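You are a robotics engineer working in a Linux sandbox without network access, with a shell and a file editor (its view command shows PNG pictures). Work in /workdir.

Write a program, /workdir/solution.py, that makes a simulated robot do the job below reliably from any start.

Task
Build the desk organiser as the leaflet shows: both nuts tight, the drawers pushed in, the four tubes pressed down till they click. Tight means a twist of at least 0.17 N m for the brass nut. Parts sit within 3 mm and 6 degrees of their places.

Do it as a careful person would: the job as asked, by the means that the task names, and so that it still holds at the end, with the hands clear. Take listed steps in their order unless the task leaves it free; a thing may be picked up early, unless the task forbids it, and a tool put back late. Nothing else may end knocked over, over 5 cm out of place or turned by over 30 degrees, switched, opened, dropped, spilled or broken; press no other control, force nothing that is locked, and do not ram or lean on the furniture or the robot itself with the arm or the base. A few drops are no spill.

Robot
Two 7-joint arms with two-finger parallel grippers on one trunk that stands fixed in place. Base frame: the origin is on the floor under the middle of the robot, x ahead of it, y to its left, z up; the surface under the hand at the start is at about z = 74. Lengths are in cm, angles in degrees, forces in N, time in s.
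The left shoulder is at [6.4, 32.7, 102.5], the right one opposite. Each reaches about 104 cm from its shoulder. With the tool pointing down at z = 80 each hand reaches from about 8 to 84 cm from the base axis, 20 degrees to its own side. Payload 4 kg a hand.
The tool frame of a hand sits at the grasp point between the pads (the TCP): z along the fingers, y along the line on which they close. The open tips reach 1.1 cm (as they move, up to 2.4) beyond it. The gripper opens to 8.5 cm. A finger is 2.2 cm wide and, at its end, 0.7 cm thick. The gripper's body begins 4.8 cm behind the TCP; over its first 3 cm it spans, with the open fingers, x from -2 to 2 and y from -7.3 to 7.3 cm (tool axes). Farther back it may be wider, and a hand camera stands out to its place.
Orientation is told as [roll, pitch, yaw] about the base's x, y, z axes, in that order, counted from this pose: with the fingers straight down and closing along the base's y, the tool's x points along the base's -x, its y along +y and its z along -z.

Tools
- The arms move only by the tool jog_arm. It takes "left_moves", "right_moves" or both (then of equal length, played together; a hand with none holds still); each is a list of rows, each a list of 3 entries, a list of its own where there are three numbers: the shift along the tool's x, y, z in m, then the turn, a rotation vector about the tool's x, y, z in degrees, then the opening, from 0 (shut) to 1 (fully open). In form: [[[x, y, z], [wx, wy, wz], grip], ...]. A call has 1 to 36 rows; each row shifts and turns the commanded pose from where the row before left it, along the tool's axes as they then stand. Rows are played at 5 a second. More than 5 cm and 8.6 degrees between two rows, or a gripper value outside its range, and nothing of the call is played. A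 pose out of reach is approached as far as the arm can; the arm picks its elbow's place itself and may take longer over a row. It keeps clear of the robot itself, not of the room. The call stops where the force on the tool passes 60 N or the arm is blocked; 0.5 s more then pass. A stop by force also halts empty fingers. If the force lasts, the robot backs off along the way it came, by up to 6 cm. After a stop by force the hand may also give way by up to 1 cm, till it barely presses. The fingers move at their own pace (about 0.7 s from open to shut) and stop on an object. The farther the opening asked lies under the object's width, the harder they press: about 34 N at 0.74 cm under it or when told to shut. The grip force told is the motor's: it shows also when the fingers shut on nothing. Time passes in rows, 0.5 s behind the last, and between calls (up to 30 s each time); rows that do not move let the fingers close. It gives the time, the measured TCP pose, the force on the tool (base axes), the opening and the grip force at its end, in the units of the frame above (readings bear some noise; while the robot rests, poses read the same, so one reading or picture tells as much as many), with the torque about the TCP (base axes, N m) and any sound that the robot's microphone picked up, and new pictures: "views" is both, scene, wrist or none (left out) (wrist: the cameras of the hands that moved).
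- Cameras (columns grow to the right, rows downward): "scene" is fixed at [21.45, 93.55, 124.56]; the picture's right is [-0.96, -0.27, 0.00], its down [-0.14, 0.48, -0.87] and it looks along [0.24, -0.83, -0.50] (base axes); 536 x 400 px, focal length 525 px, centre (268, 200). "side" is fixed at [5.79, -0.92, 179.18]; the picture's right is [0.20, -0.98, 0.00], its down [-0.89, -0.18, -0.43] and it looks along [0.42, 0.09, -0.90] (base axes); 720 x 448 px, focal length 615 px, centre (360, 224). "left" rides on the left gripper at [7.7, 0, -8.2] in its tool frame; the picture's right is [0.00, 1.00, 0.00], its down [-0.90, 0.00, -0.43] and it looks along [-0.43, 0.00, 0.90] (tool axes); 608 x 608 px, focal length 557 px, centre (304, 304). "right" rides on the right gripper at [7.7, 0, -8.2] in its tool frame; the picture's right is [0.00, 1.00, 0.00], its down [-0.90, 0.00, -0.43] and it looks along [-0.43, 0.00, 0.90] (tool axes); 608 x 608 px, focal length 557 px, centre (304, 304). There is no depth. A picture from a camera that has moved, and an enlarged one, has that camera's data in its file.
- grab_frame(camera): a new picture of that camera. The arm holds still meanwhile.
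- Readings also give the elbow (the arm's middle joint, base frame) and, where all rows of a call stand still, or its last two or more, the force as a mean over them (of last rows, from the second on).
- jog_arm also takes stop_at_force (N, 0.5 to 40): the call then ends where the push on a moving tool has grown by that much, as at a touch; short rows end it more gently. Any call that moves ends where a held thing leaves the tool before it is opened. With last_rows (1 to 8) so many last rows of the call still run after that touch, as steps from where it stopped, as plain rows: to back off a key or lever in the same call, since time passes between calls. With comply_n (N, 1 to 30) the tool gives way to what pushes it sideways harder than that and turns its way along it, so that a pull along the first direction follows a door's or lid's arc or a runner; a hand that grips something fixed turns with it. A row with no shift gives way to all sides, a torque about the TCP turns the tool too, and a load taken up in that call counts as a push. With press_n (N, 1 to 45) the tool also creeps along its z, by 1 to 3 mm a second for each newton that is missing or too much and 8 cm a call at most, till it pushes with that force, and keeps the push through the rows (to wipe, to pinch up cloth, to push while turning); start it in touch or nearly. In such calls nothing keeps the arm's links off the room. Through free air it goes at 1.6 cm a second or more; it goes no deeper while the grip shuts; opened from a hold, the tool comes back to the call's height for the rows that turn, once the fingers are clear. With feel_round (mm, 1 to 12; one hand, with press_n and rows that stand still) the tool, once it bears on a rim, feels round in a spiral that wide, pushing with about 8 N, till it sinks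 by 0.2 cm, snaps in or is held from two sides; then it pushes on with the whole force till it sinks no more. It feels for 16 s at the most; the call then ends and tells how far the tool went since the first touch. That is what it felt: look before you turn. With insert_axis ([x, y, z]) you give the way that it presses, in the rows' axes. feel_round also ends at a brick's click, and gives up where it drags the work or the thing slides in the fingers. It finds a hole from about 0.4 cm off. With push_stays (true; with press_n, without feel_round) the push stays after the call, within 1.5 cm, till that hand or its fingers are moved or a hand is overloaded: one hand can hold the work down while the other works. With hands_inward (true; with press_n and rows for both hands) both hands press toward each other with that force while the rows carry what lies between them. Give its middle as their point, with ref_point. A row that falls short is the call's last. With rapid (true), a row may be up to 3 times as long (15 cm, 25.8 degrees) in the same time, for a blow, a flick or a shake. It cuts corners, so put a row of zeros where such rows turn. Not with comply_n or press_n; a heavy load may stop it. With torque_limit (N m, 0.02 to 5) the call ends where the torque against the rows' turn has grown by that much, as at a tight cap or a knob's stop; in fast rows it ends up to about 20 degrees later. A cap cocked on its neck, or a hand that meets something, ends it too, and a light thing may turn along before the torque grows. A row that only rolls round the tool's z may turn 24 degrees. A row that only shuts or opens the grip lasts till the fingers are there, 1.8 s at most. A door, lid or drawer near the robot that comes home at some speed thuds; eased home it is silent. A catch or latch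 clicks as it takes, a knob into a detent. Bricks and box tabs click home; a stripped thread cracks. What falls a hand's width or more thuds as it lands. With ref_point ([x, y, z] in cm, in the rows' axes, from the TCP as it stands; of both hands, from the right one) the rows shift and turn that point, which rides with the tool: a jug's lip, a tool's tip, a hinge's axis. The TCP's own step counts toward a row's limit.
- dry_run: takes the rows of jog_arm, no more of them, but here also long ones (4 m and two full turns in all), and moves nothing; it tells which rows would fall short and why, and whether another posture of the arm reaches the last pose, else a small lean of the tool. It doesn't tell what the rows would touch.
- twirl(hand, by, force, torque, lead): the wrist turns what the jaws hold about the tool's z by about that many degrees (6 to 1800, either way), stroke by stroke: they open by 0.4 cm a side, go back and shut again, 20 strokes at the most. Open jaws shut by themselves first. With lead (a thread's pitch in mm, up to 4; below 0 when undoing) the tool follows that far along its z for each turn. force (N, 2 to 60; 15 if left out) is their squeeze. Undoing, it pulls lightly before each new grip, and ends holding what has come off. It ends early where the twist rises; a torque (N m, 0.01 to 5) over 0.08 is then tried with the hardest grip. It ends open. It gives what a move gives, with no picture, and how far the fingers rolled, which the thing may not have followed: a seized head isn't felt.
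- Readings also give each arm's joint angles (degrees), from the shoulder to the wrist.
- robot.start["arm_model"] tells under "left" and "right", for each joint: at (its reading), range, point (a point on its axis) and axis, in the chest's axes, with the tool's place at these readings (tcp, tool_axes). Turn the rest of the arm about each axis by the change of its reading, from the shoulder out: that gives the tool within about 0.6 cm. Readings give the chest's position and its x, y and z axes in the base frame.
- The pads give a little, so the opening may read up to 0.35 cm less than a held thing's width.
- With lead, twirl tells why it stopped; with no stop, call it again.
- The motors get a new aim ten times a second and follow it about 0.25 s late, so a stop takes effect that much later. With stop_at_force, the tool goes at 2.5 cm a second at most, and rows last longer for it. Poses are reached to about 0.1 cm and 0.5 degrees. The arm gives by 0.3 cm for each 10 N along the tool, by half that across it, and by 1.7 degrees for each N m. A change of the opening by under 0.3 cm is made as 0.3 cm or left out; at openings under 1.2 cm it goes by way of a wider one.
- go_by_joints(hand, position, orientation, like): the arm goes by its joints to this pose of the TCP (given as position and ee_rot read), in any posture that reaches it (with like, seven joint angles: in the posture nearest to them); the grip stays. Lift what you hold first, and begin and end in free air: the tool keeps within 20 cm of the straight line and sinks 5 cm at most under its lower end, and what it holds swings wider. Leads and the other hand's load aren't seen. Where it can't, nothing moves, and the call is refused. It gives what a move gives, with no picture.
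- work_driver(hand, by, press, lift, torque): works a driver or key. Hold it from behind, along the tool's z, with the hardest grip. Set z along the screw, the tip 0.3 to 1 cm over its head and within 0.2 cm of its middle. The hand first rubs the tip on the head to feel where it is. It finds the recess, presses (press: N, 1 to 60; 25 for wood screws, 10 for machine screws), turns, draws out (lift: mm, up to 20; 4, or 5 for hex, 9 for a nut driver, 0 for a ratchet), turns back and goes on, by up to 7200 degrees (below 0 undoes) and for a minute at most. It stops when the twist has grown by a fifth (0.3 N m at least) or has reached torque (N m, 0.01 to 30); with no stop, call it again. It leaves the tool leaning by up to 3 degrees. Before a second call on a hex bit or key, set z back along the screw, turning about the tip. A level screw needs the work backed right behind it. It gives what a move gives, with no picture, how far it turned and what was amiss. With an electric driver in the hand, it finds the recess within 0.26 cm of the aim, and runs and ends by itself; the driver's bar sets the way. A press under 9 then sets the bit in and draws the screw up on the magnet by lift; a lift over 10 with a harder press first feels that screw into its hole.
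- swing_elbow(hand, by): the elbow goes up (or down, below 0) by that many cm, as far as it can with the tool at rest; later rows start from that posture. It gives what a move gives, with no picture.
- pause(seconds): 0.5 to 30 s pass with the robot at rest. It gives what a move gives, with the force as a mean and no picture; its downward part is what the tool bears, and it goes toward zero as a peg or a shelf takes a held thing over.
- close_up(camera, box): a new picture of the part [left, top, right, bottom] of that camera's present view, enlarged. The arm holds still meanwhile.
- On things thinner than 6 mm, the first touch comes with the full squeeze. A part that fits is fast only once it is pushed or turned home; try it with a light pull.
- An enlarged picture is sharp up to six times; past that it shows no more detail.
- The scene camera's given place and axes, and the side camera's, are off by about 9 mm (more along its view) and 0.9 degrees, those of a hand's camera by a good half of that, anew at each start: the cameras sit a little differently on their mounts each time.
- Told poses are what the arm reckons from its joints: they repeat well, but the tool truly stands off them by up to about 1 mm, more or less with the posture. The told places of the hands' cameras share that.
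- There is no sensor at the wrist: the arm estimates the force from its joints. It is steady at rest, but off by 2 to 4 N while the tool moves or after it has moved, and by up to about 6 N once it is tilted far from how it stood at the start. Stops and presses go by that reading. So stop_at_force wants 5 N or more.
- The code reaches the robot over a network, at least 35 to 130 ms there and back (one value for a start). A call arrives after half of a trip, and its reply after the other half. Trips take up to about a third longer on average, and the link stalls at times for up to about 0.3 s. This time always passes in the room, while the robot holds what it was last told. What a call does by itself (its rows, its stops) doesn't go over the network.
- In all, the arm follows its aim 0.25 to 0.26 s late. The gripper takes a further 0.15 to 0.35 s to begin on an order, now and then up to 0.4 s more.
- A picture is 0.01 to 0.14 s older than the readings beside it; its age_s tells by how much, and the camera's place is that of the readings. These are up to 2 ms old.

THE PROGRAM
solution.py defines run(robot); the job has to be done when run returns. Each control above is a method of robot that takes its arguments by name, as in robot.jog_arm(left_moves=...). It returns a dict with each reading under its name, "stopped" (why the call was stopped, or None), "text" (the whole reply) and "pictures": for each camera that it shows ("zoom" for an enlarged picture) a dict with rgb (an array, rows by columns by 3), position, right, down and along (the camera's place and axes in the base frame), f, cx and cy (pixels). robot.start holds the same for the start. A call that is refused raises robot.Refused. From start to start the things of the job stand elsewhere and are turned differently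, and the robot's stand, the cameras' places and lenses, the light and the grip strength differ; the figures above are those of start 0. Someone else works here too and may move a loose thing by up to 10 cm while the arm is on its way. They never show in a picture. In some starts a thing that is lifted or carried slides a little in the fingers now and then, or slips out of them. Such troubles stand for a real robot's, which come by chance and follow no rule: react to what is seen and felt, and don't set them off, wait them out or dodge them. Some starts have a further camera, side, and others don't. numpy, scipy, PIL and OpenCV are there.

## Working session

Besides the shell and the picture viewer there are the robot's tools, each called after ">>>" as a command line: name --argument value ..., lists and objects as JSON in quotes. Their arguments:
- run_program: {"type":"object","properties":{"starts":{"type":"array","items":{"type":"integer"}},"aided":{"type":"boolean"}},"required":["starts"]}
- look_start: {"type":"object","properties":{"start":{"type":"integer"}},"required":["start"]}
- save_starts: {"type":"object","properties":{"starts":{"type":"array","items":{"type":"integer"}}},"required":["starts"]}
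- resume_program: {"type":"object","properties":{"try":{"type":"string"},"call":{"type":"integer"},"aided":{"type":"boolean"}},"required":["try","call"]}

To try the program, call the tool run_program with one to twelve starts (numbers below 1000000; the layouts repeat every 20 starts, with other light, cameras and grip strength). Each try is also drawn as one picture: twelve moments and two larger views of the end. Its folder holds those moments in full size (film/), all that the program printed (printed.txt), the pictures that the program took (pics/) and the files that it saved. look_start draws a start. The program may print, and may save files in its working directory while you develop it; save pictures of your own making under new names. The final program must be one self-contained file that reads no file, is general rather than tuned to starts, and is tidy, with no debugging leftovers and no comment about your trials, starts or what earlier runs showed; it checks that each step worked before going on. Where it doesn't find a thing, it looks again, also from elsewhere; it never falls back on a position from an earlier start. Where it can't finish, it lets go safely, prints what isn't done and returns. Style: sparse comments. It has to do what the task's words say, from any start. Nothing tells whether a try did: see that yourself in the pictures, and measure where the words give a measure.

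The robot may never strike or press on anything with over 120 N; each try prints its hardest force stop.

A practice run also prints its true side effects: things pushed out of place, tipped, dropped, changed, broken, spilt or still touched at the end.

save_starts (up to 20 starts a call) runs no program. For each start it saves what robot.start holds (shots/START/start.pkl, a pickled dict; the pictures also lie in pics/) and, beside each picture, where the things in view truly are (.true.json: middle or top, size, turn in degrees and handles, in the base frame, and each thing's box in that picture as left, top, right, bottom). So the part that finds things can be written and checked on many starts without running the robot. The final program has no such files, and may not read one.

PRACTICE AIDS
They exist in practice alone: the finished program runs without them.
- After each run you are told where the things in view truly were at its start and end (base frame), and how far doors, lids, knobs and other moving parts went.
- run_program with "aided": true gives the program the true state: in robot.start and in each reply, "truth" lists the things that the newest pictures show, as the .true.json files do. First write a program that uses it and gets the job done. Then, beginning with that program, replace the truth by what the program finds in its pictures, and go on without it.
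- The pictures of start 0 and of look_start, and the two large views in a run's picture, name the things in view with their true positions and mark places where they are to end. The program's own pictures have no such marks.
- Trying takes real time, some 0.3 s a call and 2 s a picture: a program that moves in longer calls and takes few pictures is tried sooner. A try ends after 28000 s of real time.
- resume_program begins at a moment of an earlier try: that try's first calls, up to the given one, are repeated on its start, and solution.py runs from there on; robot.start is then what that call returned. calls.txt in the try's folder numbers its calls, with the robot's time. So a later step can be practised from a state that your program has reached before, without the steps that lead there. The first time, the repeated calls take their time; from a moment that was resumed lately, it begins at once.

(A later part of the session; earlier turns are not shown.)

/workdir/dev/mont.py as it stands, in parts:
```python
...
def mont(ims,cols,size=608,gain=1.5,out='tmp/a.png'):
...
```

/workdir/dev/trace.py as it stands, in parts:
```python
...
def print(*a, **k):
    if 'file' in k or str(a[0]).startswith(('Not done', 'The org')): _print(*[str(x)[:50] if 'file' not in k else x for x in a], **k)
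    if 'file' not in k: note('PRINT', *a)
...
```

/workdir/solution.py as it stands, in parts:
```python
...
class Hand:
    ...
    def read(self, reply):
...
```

>>> run_program --starts '[262,263,264,265,266,268,269]'

```text
start 262: the program ran to its end; ended at 1403 s after 541 calls; force stops 0; side effects: none; picture: runs/063_start262/film.png
truly, at the start (base frame, cm): organiser floor middle [65.7, 1.0, 77.6], turned -90.0 degrees; handled deck middle [50.0, 1.0, 77.9], turned -90.0 degrees; side wall middle [66.3, 37.2, 77.4], turned -87.0 degrees; side wall middle [66.6, 32.7, 77.4], turned -87.0 degrees; side wall middle [66.8, 28.2, 77.4], turned -87.0 degrees; little drawer middle [55.2, -22.9, 77.2], turned -86.0 degrees; little drawer middle [52.4, -38.3, 77.2], turned 106.0 degrees; forked cheek middle [54.9, 36.7, 77.1], turned -87.0 degrees; forked cheek middle [55.1, 32.2, 77.1], turned -87.0 degrees; tape reel middle [54.5, 23.1, 76.9], turned -87.0 degrees; note divider middle [67.1, 21.7, 78.6], turned -87.0 degrees; brass nut middle [48.8, 37.0, 76.0], turned 84.0 degrees; brass nut middle [47.7, 29.3, 76.0], turned 93.0 degrees; pencil tube middle [70.4, -30.8, 79.4], turned 94.0 degrees; pencil tube middle [69.7, -19.6, 79.4], turned 94.0 degrees; pencil tube middle [70.1, -25.2, 77.9], turned 94.0 degrees
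truly, at the end (base frame, cm): organiser floor middle [65.5, 0.8, 77.6], turned -90.0 degrees; handled deck middle [66.3, 0.8, 83.4], turned -90.0 degrees; side wall middle [66.3, 10.8, 77.4], turned -90.0 degrees; side wall middle [66.3, 0.8, 77.4], turned -90.0 degrees; side wall middle [66.3, -9.2, 77.4], turned -90.0 degrees; little drawer middle [65.2, 5.9, 77.2], turned -90.0 degrees; little drawer middle [65.2, -4.2, 77.2], turned -90.0 degrees; forked cheek middle [66.4, -4.8, 82.2], turned -90.0 degrees; forked cheek middle [66.4, -2.0, 82.2], turned -90.0 degrees; tape reel middle [66.3, -3.4, 83.5], turned -90.0 degrees; note divider middle [66.3, -7.4, 83.7], turned -90.0 degrees; brass nut middle [68.3, -11.1, 81.1], turned 124.0 degrees; brass nut middle [68.3, 12.7, 81.1], turned -68.0 degrees; pencil tube middle [69.0, 8.5, 84.5], turned 139.0 degrees; pencil tube middle [69.0, 3.8, 84.5], turned 125.0 degrees; pencil tube middle [63.6, 8.5, 83.0], turned 64.0 degrees
The organiser is built.

start 263: the program ran to its end; ended at 1432 s after 604 calls; force stops 0; side effects: none; picture: runs/063_start263/film.png
truly, at the start (base frame, cm): organiser floor middle [60.6, 1.0, 77.6], turned -90.0 degrees; handled deck middle [45.0, 1.0, 77.9], turned -90.0 degrees; side wall middle [61.9, 36.8, 77.4], turned -97.0 degrees; side wall middle [61.3, 32.4, 77.4], turned -97.0 degrees; side wall middle [60.8, 27.9, 77.4], turned -97.0 degrees; little drawer middle [42.2, -23.7, 77.2], turned -116.0 degrees; little drawer middle [54.3, -37.3, 77.2], turned -37.0 degrees; forked cheek middle [50.5, 38.2, 77.1], turned -97.0 degrees; forked cheek middle [49.9, 33.8, 77.1], turned -97.0 degrees; tape reel middle [47.8, 24.9, 76.9],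 turned -97.0 degrees; note divider middle [60.0, 21.4, 78.6], turned -97.0 degrees; brass nut middle [44.7, 34.6, 76.0], turned -154.0 degrees; brass nut middle [43.0, 29.9, 76.0], turned -109.0 degrees; pencil tube middle [75.9, -29.6, 75.5], turned 96.0 degrees; pencil tube middle [62.3, -19.4, 79.4], turned 97.0 degrees; pencil tube middle [63.0, -24.9, 77.9], turned 97.0 degrees
truly, at the end (base frame, cm): organiser floor middle [60.7, 1.0, 77.6], turned -90.0 degrees; handled deck middle [61.5, 1.0, 83.4], turned -90.0 degrees; side wall middle [61.6, 11.0, 77.4], turned -90.0 degrees; side wall middle [61.5, 1.0, 77.4], turned -90.0 degrees; side wall middle [61.5, -9.0, 77.4], turned -90.0 degrees; little drawer middle [60.4, 6.1, 77.2], turned -90.0 degrees; little drawer middle [60.3, -3.9, 77.2], turned -90.0 degrees; forked cheek middle [61.5, -4.6, 82.2], turned -90.0 degrees; forked cheek middle [61.5, -1.8, 82.2], turned -90.0 degrees; tape reel middle [61.6, -3.2, 83.5], turned -90.0 degrees; note divider middle [61.5, -7.2, 83.7], turned -90.0 degrees; brass nut middle [63.4, -10.9, 81.1], turned -119.0 degrees; brass nut middle [63.6, 12.9, 81.1], turned -93.0 degrees; pencil tube middle [64.3, 8.7, 84.5], turned 36.0 degrees; pencil tube middle [64.3, 4.0, 84.5], turned 128.0 degrees; pencil tube middle [58.9, 8.7, 83.0], turned 97.0 degrees
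right drawer: the drawer is not where it was
The organiser is built.

start 264: the program ran to its end; ended at 1201 s after 505 calls; force stops 0; side effects: none; picture: runs/063_start264/film.png
truly, at the start (base frame, cm): organiser floor middle [55.3, 12.4, 77.6], turned -94.0 degrees; handled deck middle [40.0, 11.0, 77.9], turned -90.0 degrees; side wall middle [57.8, 48.3, 77.4], turned -89.0 degrees; side wall middle [57.9, 43.8, 77.4], turned -89.0 degrees; side wall middle [58.0, 39.3, 77.4], turned -89.0 degrees; little drawer middle [44.3, -11.4, 77.2], turned -90.0 degrees; little drawer middle [46.1, -30.1, 77.1], turned 26.0 degrees; forked cheek middle [46.3, 48.1, 77.1], turned -89.0 degrees; forked cheek middle [46.4, 43.6, 77.1], turned -89.0 degrees; tape reel middle [45.6, 34.5, 76.9], turned -89.0 degrees; note divider middle [58.1, 32.8, 78.6], turned -89.0 degrees; brass nut middle [40.2, 48.1, 76.0], turned 108.0 degrees; brass nut middle [39.0, 40.9, 76.0], turned 91.0 degrees; pencil tube middle [59.0, -20.3, 79.4], turned 90.0 degrees; pencil tube middle [59.0, -9.1, 79.4], turned 90.0 degrees; pencil tube middle [59.0, -14.7, 77.9], turned 90.0 degrees
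truly, at the end (base frame, cm): organiser floor middle [55.4, 12.4, 77.6], turned -94.0 degrees; handled deck middle [56.2, 12.4, 83.4], turned -93.0 degrees; side wall middle [56.8, 22.4, 77.4], turned -94.0 degrees; side wall middle [56.2, 12.4, 77.4], turned -94.0 degrees; side wall middle [55.6, 2.4, 77.4], turned -94.0 degrees; little drawer middle [55.4, 17.4, 77.2], turned -94.0 degrees; little drawer middle [54.8, 7.5, 77.2], turned -94.0 degrees; forked cheek middle [55.9, 6.8, 82.2], turned -94.0 degrees; forked cheek middle [56.1, 9.6, 82.2], turned -94.0 degrees; tape reel middle [56.0, 8.2, 83.5], turned -94.0 degrees; note divider middle [55.7, 4.2, 83.7], turned -94.0 degrees; brass nut middle [57.5, 0.4, 81.1], turned 152.0 degrees; brass nut middle [59.0, 24.1, 81.1], turned 41.0 degrees; pencil tube middle [59.4, 19.9, 84.5], turned 86.0 degrees; pencil tube middle [59.1, 15.2, 84.5], turned 116.0 degrees; pencil tube middle [54.0, 20.2, 83.0], turned 101.0 degrees
The organiser is built.

start 265: the program ran to its end; ended at 1503 s after 588 calls; force stops 0; side effects: none; picture: runs/063_start265/film.png
truly, at the start (base frame, cm): organiser floor middle [64.8, 0.8, 77.6], turned -88.0 degrees; handled deck middle [49.3, 0.9, 77.9], turned -95.0 degrees; side wall middle [66.5, 37.2, 77.4], turned -93.0 degrees; side wall middle [66.3, 32.7, 77.4], turned -93.0 degrees; side wall middle [66.1, 28.2, 77.4], turned -93.0 degrees; little drawer middle [54.3, -21.4, 77.2], turned -90.0 degrees; little drawer middle [54.3, -33.6, 77.2], turned -90.0 degrees; forked cheek middle [55.1, 37.8, 77.1], turned -93.0 degrees; forked cheek middle [54.8, 33.3, 77.1], turned -93.0 degrees; tape reel middle [53.4, 24.3, 76.9], turned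 -93.0 degrees; note divider middle [65.8, 21.8, 78.6], turned -93.0 degrees; brass nut middle [47.5, 37.1, 76.0], turned 87.0 degrees; brass nut middle [48.2, 41.0, 76.0], turned -13.0 degrees; pencil tube middle [69.0, -30.3, 79.4], turned 90.0 degrees; pencil tube middle [69.0, -19.1, 79.4], turned 90.0 degrees; pencil tube middle [54.0, -43.4, 75.5], turned 177.0 degrees
truly, at the end (base frame, cm): organiser floor middle [64.8, 0.7, 77.6], turned -88.0 degrees; handled deck middle [65.7, 0.7, 83.4], turned -88.0 degrees; side wall middle [65.4, 10.7, 77.4], turned -88.0 degrees; side wall middle [65.7, 0.7, 77.4], turned -88.0 degrees; side wall middle [66.0, -9.3, 77.4], turned -88.0 degrees; little drawer middle [64.4, 5.8, 77.2], turned -88.0 degrees; little drawer middle [64.6, -4.2, 77.2], turned -88.0 degrees; forked cheek middle [65.8, -4.9, 82.2], turned -88.0 degrees; forked cheek middle [65.8, -2.0, 82.2], turned -88.0 degrees; tape reel middle [65.8, -3.5, 83.5], turned -88.0 degrees; note divider middle [65.9, -7.5, 83.7], turned -88.0 degrees; brass nut middle [67.3, 12.7, 81.1], turned 15.0 degrees; brass nut middle [68.0, -11.1, 81.1], turned 32.0 degrees; pencil tube middle [68.1, 8.5, 84.5], turned 141.0 degrees; pencil tube middle [68.3, 3.8, 84.5], turned 122.0 degrees; pencil tube middle [62.7, 8.4, 83.0], turned 30.0 degrees
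The organiser is built.

start 266: the program ran to its end; ended at 1641 s after 665 calls; force stops 0; side effects: none; picture: runs/063_start266/film.png
truly, at the start (base frame, cm): organiser floor middle [51.4, -8.5, 77.6], turned -97.0 degrees; handled deck middle [34.9, -7.5, 77.9], turned -90.0 degrees; side wall middle [51.5, 28.0, 77.4], turned -90.0 degrees; side wall middle [51.5, 23.5, 77.4], turned -90.0 degrees; side wall middle [51.5, 19.0, 77.4], turned -90.0 degrees; little drawer middle [42.2, -31.8, 77.2], turned 100.0 degrees; little drawer middle [37.2, -47.5, 77.2], turned 19.0 degrees; forked cheek middle [40.0, 28.0, 77.1], turned -90.0 degrees; forked cheek middle [40.0, 23.5, 77.1], turned -90.0 degrees; tape reel middle [39.0, 14.5, 76.9], turned -90.0 degrees; note divider middle [51.5, 12.5, 78.6], turned -90.0 degrees; brass nut middle [35.1, 30.1, 76.0], turned 9.0 degrees; brass nut middle [50.4, 32.2, 75.3], turned -179.0 degrees; pencil tube middle [54.0, -40.3, 79.4], turned 90.0 degrees; pencil tube middle [54.0, -29.1, 79.4], turned 90.0 degrees; pencil tube middle [52.7, -52.8, 75.5], turned 89.0 degrees
truly, at the end (base frame, cm): organiser floor middle [51.3, -8.5, 77.6], turned -97.0 degrees; handled deck middle [52.1, -8.6, 83.4], turned -97.0 degrees; side wall middle [53.3, 1.4, 77.4], turned -97.0 degrees; side wall middle [52.1, -8.6, 77.4], turned -97.0 degrees; side wall middle [51.0, -18.5, 77.4], turned -97.0 degrees; little drawer middle [51.6, -3.5, 77.2], turned -97.0 degrees; little drawer middle [50.4, -13.4, 77.2], turned -97.0 degrees; forked cheek middle [51.5, -14.1, 82.2], turned -97.0 degrees; forked cheek middle [51.8, -11.4, 82.2], turned -97.0 degrees; tape reel middle [51.6, -12.7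, 83.5], turned -97.0 degrees; note divider middle [51.2, -16.7, 83.7], turned -97.0 degrees; brass nut middle [55.5, 3.0, 81.1], turned -39.0 degrees; brass nut middle [52.8, -20.6, 81.1], turned -73.0 degrees; pencil tube middle [55.7, -1.2, 84.5], turned 113.0 degrees; pencil tube middle [55.2, -5.9, 84.5], turned 113.0 degrees; pencil tube middle [50.4, -0.6, 83.0], turned 118.0 degrees
inner cheek: the cheek does not go into its place
The organiser is built.

start 268: the program ran to its end; ended at 1242 s after 534 calls; force stops 0; side effects: none; picture: runs/063_start268/film.png
truly, at the start (base frame, cm): organiser floor middle [66.4, 12.4, 77.6], turned -89.0 degrees; handled deck middle [50.0, 11.0, 77.9], turned -90.0 degrees; side wall middle [69.1, 47.7, 77.4], turned -90.0 degrees; side wall middle [69.1, 43.2, 77.4], turned -90.0 degrees; side wall middle [69.1, 38.7, 77.4], turned -90.0 degrees; little drawer middle [54.6, -10.8, 77.2], turned -94.0 degrees; little drawer middle [51.0, -26.2, 77.2], turned -115.0 degrees; forked cheek middle [57.6, 47.6, 77.1], turned -90.0 degrees; forked cheek middle [57.6, 43.1, 77.1], turned -90.0 degrees; tape reel middle [56.6, 34.1, 76.9], turned -90.0 degrees; note divider middle [69.1, 32.2, 78.6], turned -90.0 degrees; brass nut middle [59.5, 39.0, 76.0], turned -140.0 degrees; brass nut middle [52.0, 42.0, 76.0], turned 60.0 degrees; pencil tube middle [68.7, -20.6, 79.4], turned 86.0 degrees; pencil tube middle [69.4, -9.4, 79.4], turned 86.0 degrees; pencil tube middle [69.1, -15.0, 77.9], turned 86.0 degrees
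truly, at the end (base frame, cm): organiser floor middle [66.3, 12.4, 77.6], turned -88.0 degrees; handled deck middle [67.2, 12.4, 83.4], turned -88.0 degrees; side wall middle [66.9, 22.4, 77.4], turned -88.0 degrees; side wall middle [67.2, 12.4, 77.4], turned -88.0 degrees; side wall middle [67.5, 2.4, 77.4], turned -88.0 degrees; little drawer middle [65.9, 17.4, 77.2], turned -88.0 degrees; little drawer middle [66.2, 7.5, 77.2], turned -88.0 degrees; forked cheek middle [67.3, 6.8, 82.2], turned -88.0 degrees; forked cheek middle [67.3, 9.7, 82.2], turned -88.0 degrees; tape reel middle [67.3, 8.3, 83.5], turned -88.0 degrees; note divider middle [67.4, 4.3, 83.7], turned -88.0 degrees; brass nut middle [68.8, 24.4, 81.1], turned -159.0 degrees; brass nut middle [69.5, 0.6, 81.1], turned 108.0 degrees; pencil tube middle [69.6, 20.2, 84.5], turned 72.0 degrees; pencil tube middle [69.8, 15.5, 84.5], turned 44.0 degrees; pencil tube middle [64.2, 20.1, 83.0], turned 74.0 degrees
deck: the deck lies otherwise than it seemed
The organiser is built.

start 269: the program ran to its end; ended at 1587 s after 606 calls; force stops 0; side effects: none; picture: runs/063_start269/film.png
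truly, at the start (base frame, cm): organiser floor middle [45.6, 1.0, 77.6], turned -90.0 degrees; handled deck middle [31.5, 1.0, 77.9], turned -89.0 degrees; side wall middle [46.9, 37.4, 77.4], turned -89.0 degrees; side wall middle [47.1, 32.9, 77.4], turned -89.0 degrees; side wall middle [47.2, 28.4, 77.4], turned -89.0 degrees; little drawer middle [35.1, -20.9, 77.2], turned -89.0 degrees; little drawer middle [39.8, -33.2, 77.2], turned 85.0 degrees; forked cheek middle [35.5, 37.1, 77.1], turned -89.0 degrees; forked cheek middle [35.6, 32.6, 77.1], turned -89.0 degrees; tape reel middle [34.8, 23.5, 76.9], turned -89.0 degrees; note divider middle [47.3, 21.9, 78.6], turned -89.0 degrees; brass nut middle [32.7, 28.2, 76.0], turned 103.0 degrees; brass nut middle [28.7, 34.7, 76.0], turned -115.0 degrees; pencil tube middle [50.0, -29.5, 79.4], turned 91.0 degrees; pencil tube middle [49.8, -18.3, 79.4], turned 91.0 degrees; pencil tube middle [34.3, -43.6, 75.5], turned 126.0 degrees
truly, at the end (base frame, cm): organiser floor middle [45.7, 1.0, 77.6], turned -90.0 degrees; handled deck middle [46.6, 1.0, 83.4], turned -90.0 degrees; side wall middle [46.6, 11.0, 77.4], turned -90.0 degrees; side wall middle [46.5, 1.0, 77.4], turned -90.0 degrees; side wall middle [46.5, -9.0, 77.4], turned -90.0 degrees; little drawer middle [45.4, 6.1, 77.2], turned -90.0 degrees; little drawer middle [45.3, -3.9, 77.2], turned -90.0 degrees; forked cheek middle [46.5, -4.6, 82.2], turned -90.0 degrees; forked cheek middle [46.5, -1.8, 82.2], turned -90.0 degrees; tape reel middle [46.6, -3.1, 83.5], turned -90.0 degrees; note divider middle [46.5, -7.2, 83.7], turned -90.0 degrees; brass nut middle [48.6, 12.9, 81.1], turned 104.0 degrees; brass nut middle [48.4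, -10.9, 81.1], turned -68.0 degrees; pencil tube middle [49.3, 8.7, 84.5], turned 121.0 degrees; pencil tube middle [49.3, 4.0, 84.5], turned 121.0 degrees; pencil tube middle [43.9, 8.7, 83.0], turned 30.0 degrees
deck: the deck lies otherwise than it seemed
The organiser is built.
```

```bash
cd /workdir; cmp solution.py runs/063_start269/solution.py && cmp solution.py runs/062_start275/solution.py && echo same; grep -c "" solution.py; grep -n "#" solution.py | cut -c1-130; grep -n "^import\|^from" solution.py | tr '\n' ' '; cat > tmp/fin.py <<'E'
exec(open('tmp/r255.py').read())
ims=[]
for d in sorted(glob.glob('runs/06[23]_*')):
    f=sorted(glob.glob(d+'/pics/*t.png'),key=lambda f:int(os.path.basename(f).split('_')[0]))[-1]
    ims.append((d[-3:],np.array(Image.open(f).convert('RGB').crop((60,90,600,520)).resize((540,540)))))
mont(ims,5,390)
E
python3 tmp/fin.py; for d in runs/06[23]_*; do echo $d $(grep -c twirl $d/calls.txt) $(cat $d/printed.txt | tr '\n' '|'); done
```

```text
same
2649
630:# Frames: x to the back, y to the left, z up from the face that the part rests on when built in.
700:# Each paint is a stretch in (log red/green, log green/blue) with the table as white, and a width.
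874:        # Relative contrast peaks on an edge's dark side; the plain contrast gives its true place.
1121:# How things may rest: the pose on their support, the period of the yaw, the search step, and whether in a slot.
1135:# How they may also stand after a fall.
1260:            # An upturned drawer shows no edge that an upright one lacks.
1382:        # The wide search must not see the edges within the dark fingers.
1676:# Views of the table: the spot from the floor's middle, the distance, the yaw and the pitch.
2181:        # Where the hand lets go of the part.
2184:        # From here the part does not hide the places that it goes into.
2309:                # A wall or deck that was left askew spoils the organiser's outline.
2342:        # Where the fingers have failed at a part several times, it is slid to another place first.
2400:        # From the side, a finger hides a nut or the reel.
2503:            # A nut that bears on the deck alone levers its other end up, so both stop short of it at first.
2508:                # A weak grip slips before the full twist; the lesser ones still leave a margin.
2:import contextlib 3:import copy 4:import functools 5:import itertools 6:import re 8:import cv2 9:import numpy as np 10:from scipy.optimize import least_squares 11:from scipy.spatial.transform import Rotation runs/062_start260 11 The organiser is built.|
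runs/062_start261 10 outer cheek: the cheek has turned in the fingers|outer cheek: the cheek has turned in the fingers|The organiser is built.|
runs/062_start275 11 The organiser is built.|
runs/063_start262 10 The organiser is built.|
runs/063_start263 11 right drawer: the drawer is not where it was|The organiser is built.|
runs/063_start264 10 The organiser is built.|
runs/063_start265 10 The organiser is built.|
runs/063_start266 10 inner cheek: the cheek does not go into its place|The organiser is built.|
runs/063_start268 10 deck: the deck lies otherwise than it seemed|The organiser is built.|
runs/063_start269 10 deck: the deck lies otherwise than it seemed|The organiser is built.|
```

View /workdir/tmp/a.png

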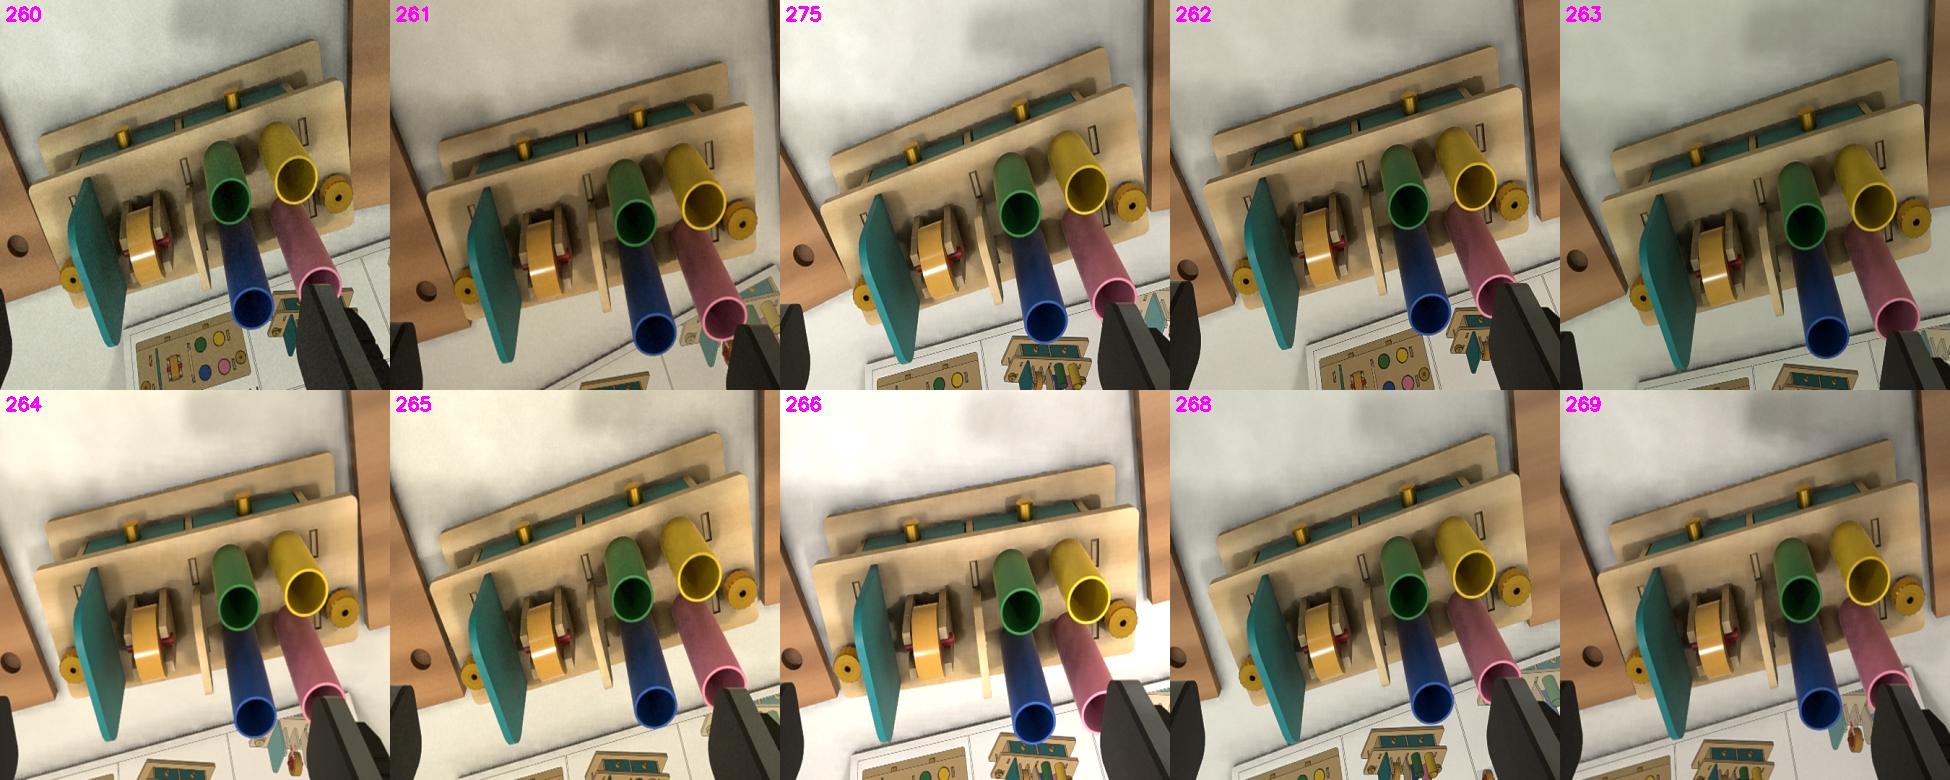

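```bash
cd /workdir && cmp solution.py tmp/final_062.py && echo "identical to the tested build" && python3 -c "import ast;ast.parse(open('solution.py').read());print('parses')" && wc -l solution.py && ls -l --time-style=full-iso solution.py tmp/final_062.py
```

```text
identical to the tested build
parses
2649 solution.py
-rw-r--r-- 1 agent agent 137651 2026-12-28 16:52:29.808637058 +0000 solution.py
-rw-r--r-- 1 agent agent 137651 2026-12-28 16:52:29.933789143 +0000 tmp/final_062.py
```

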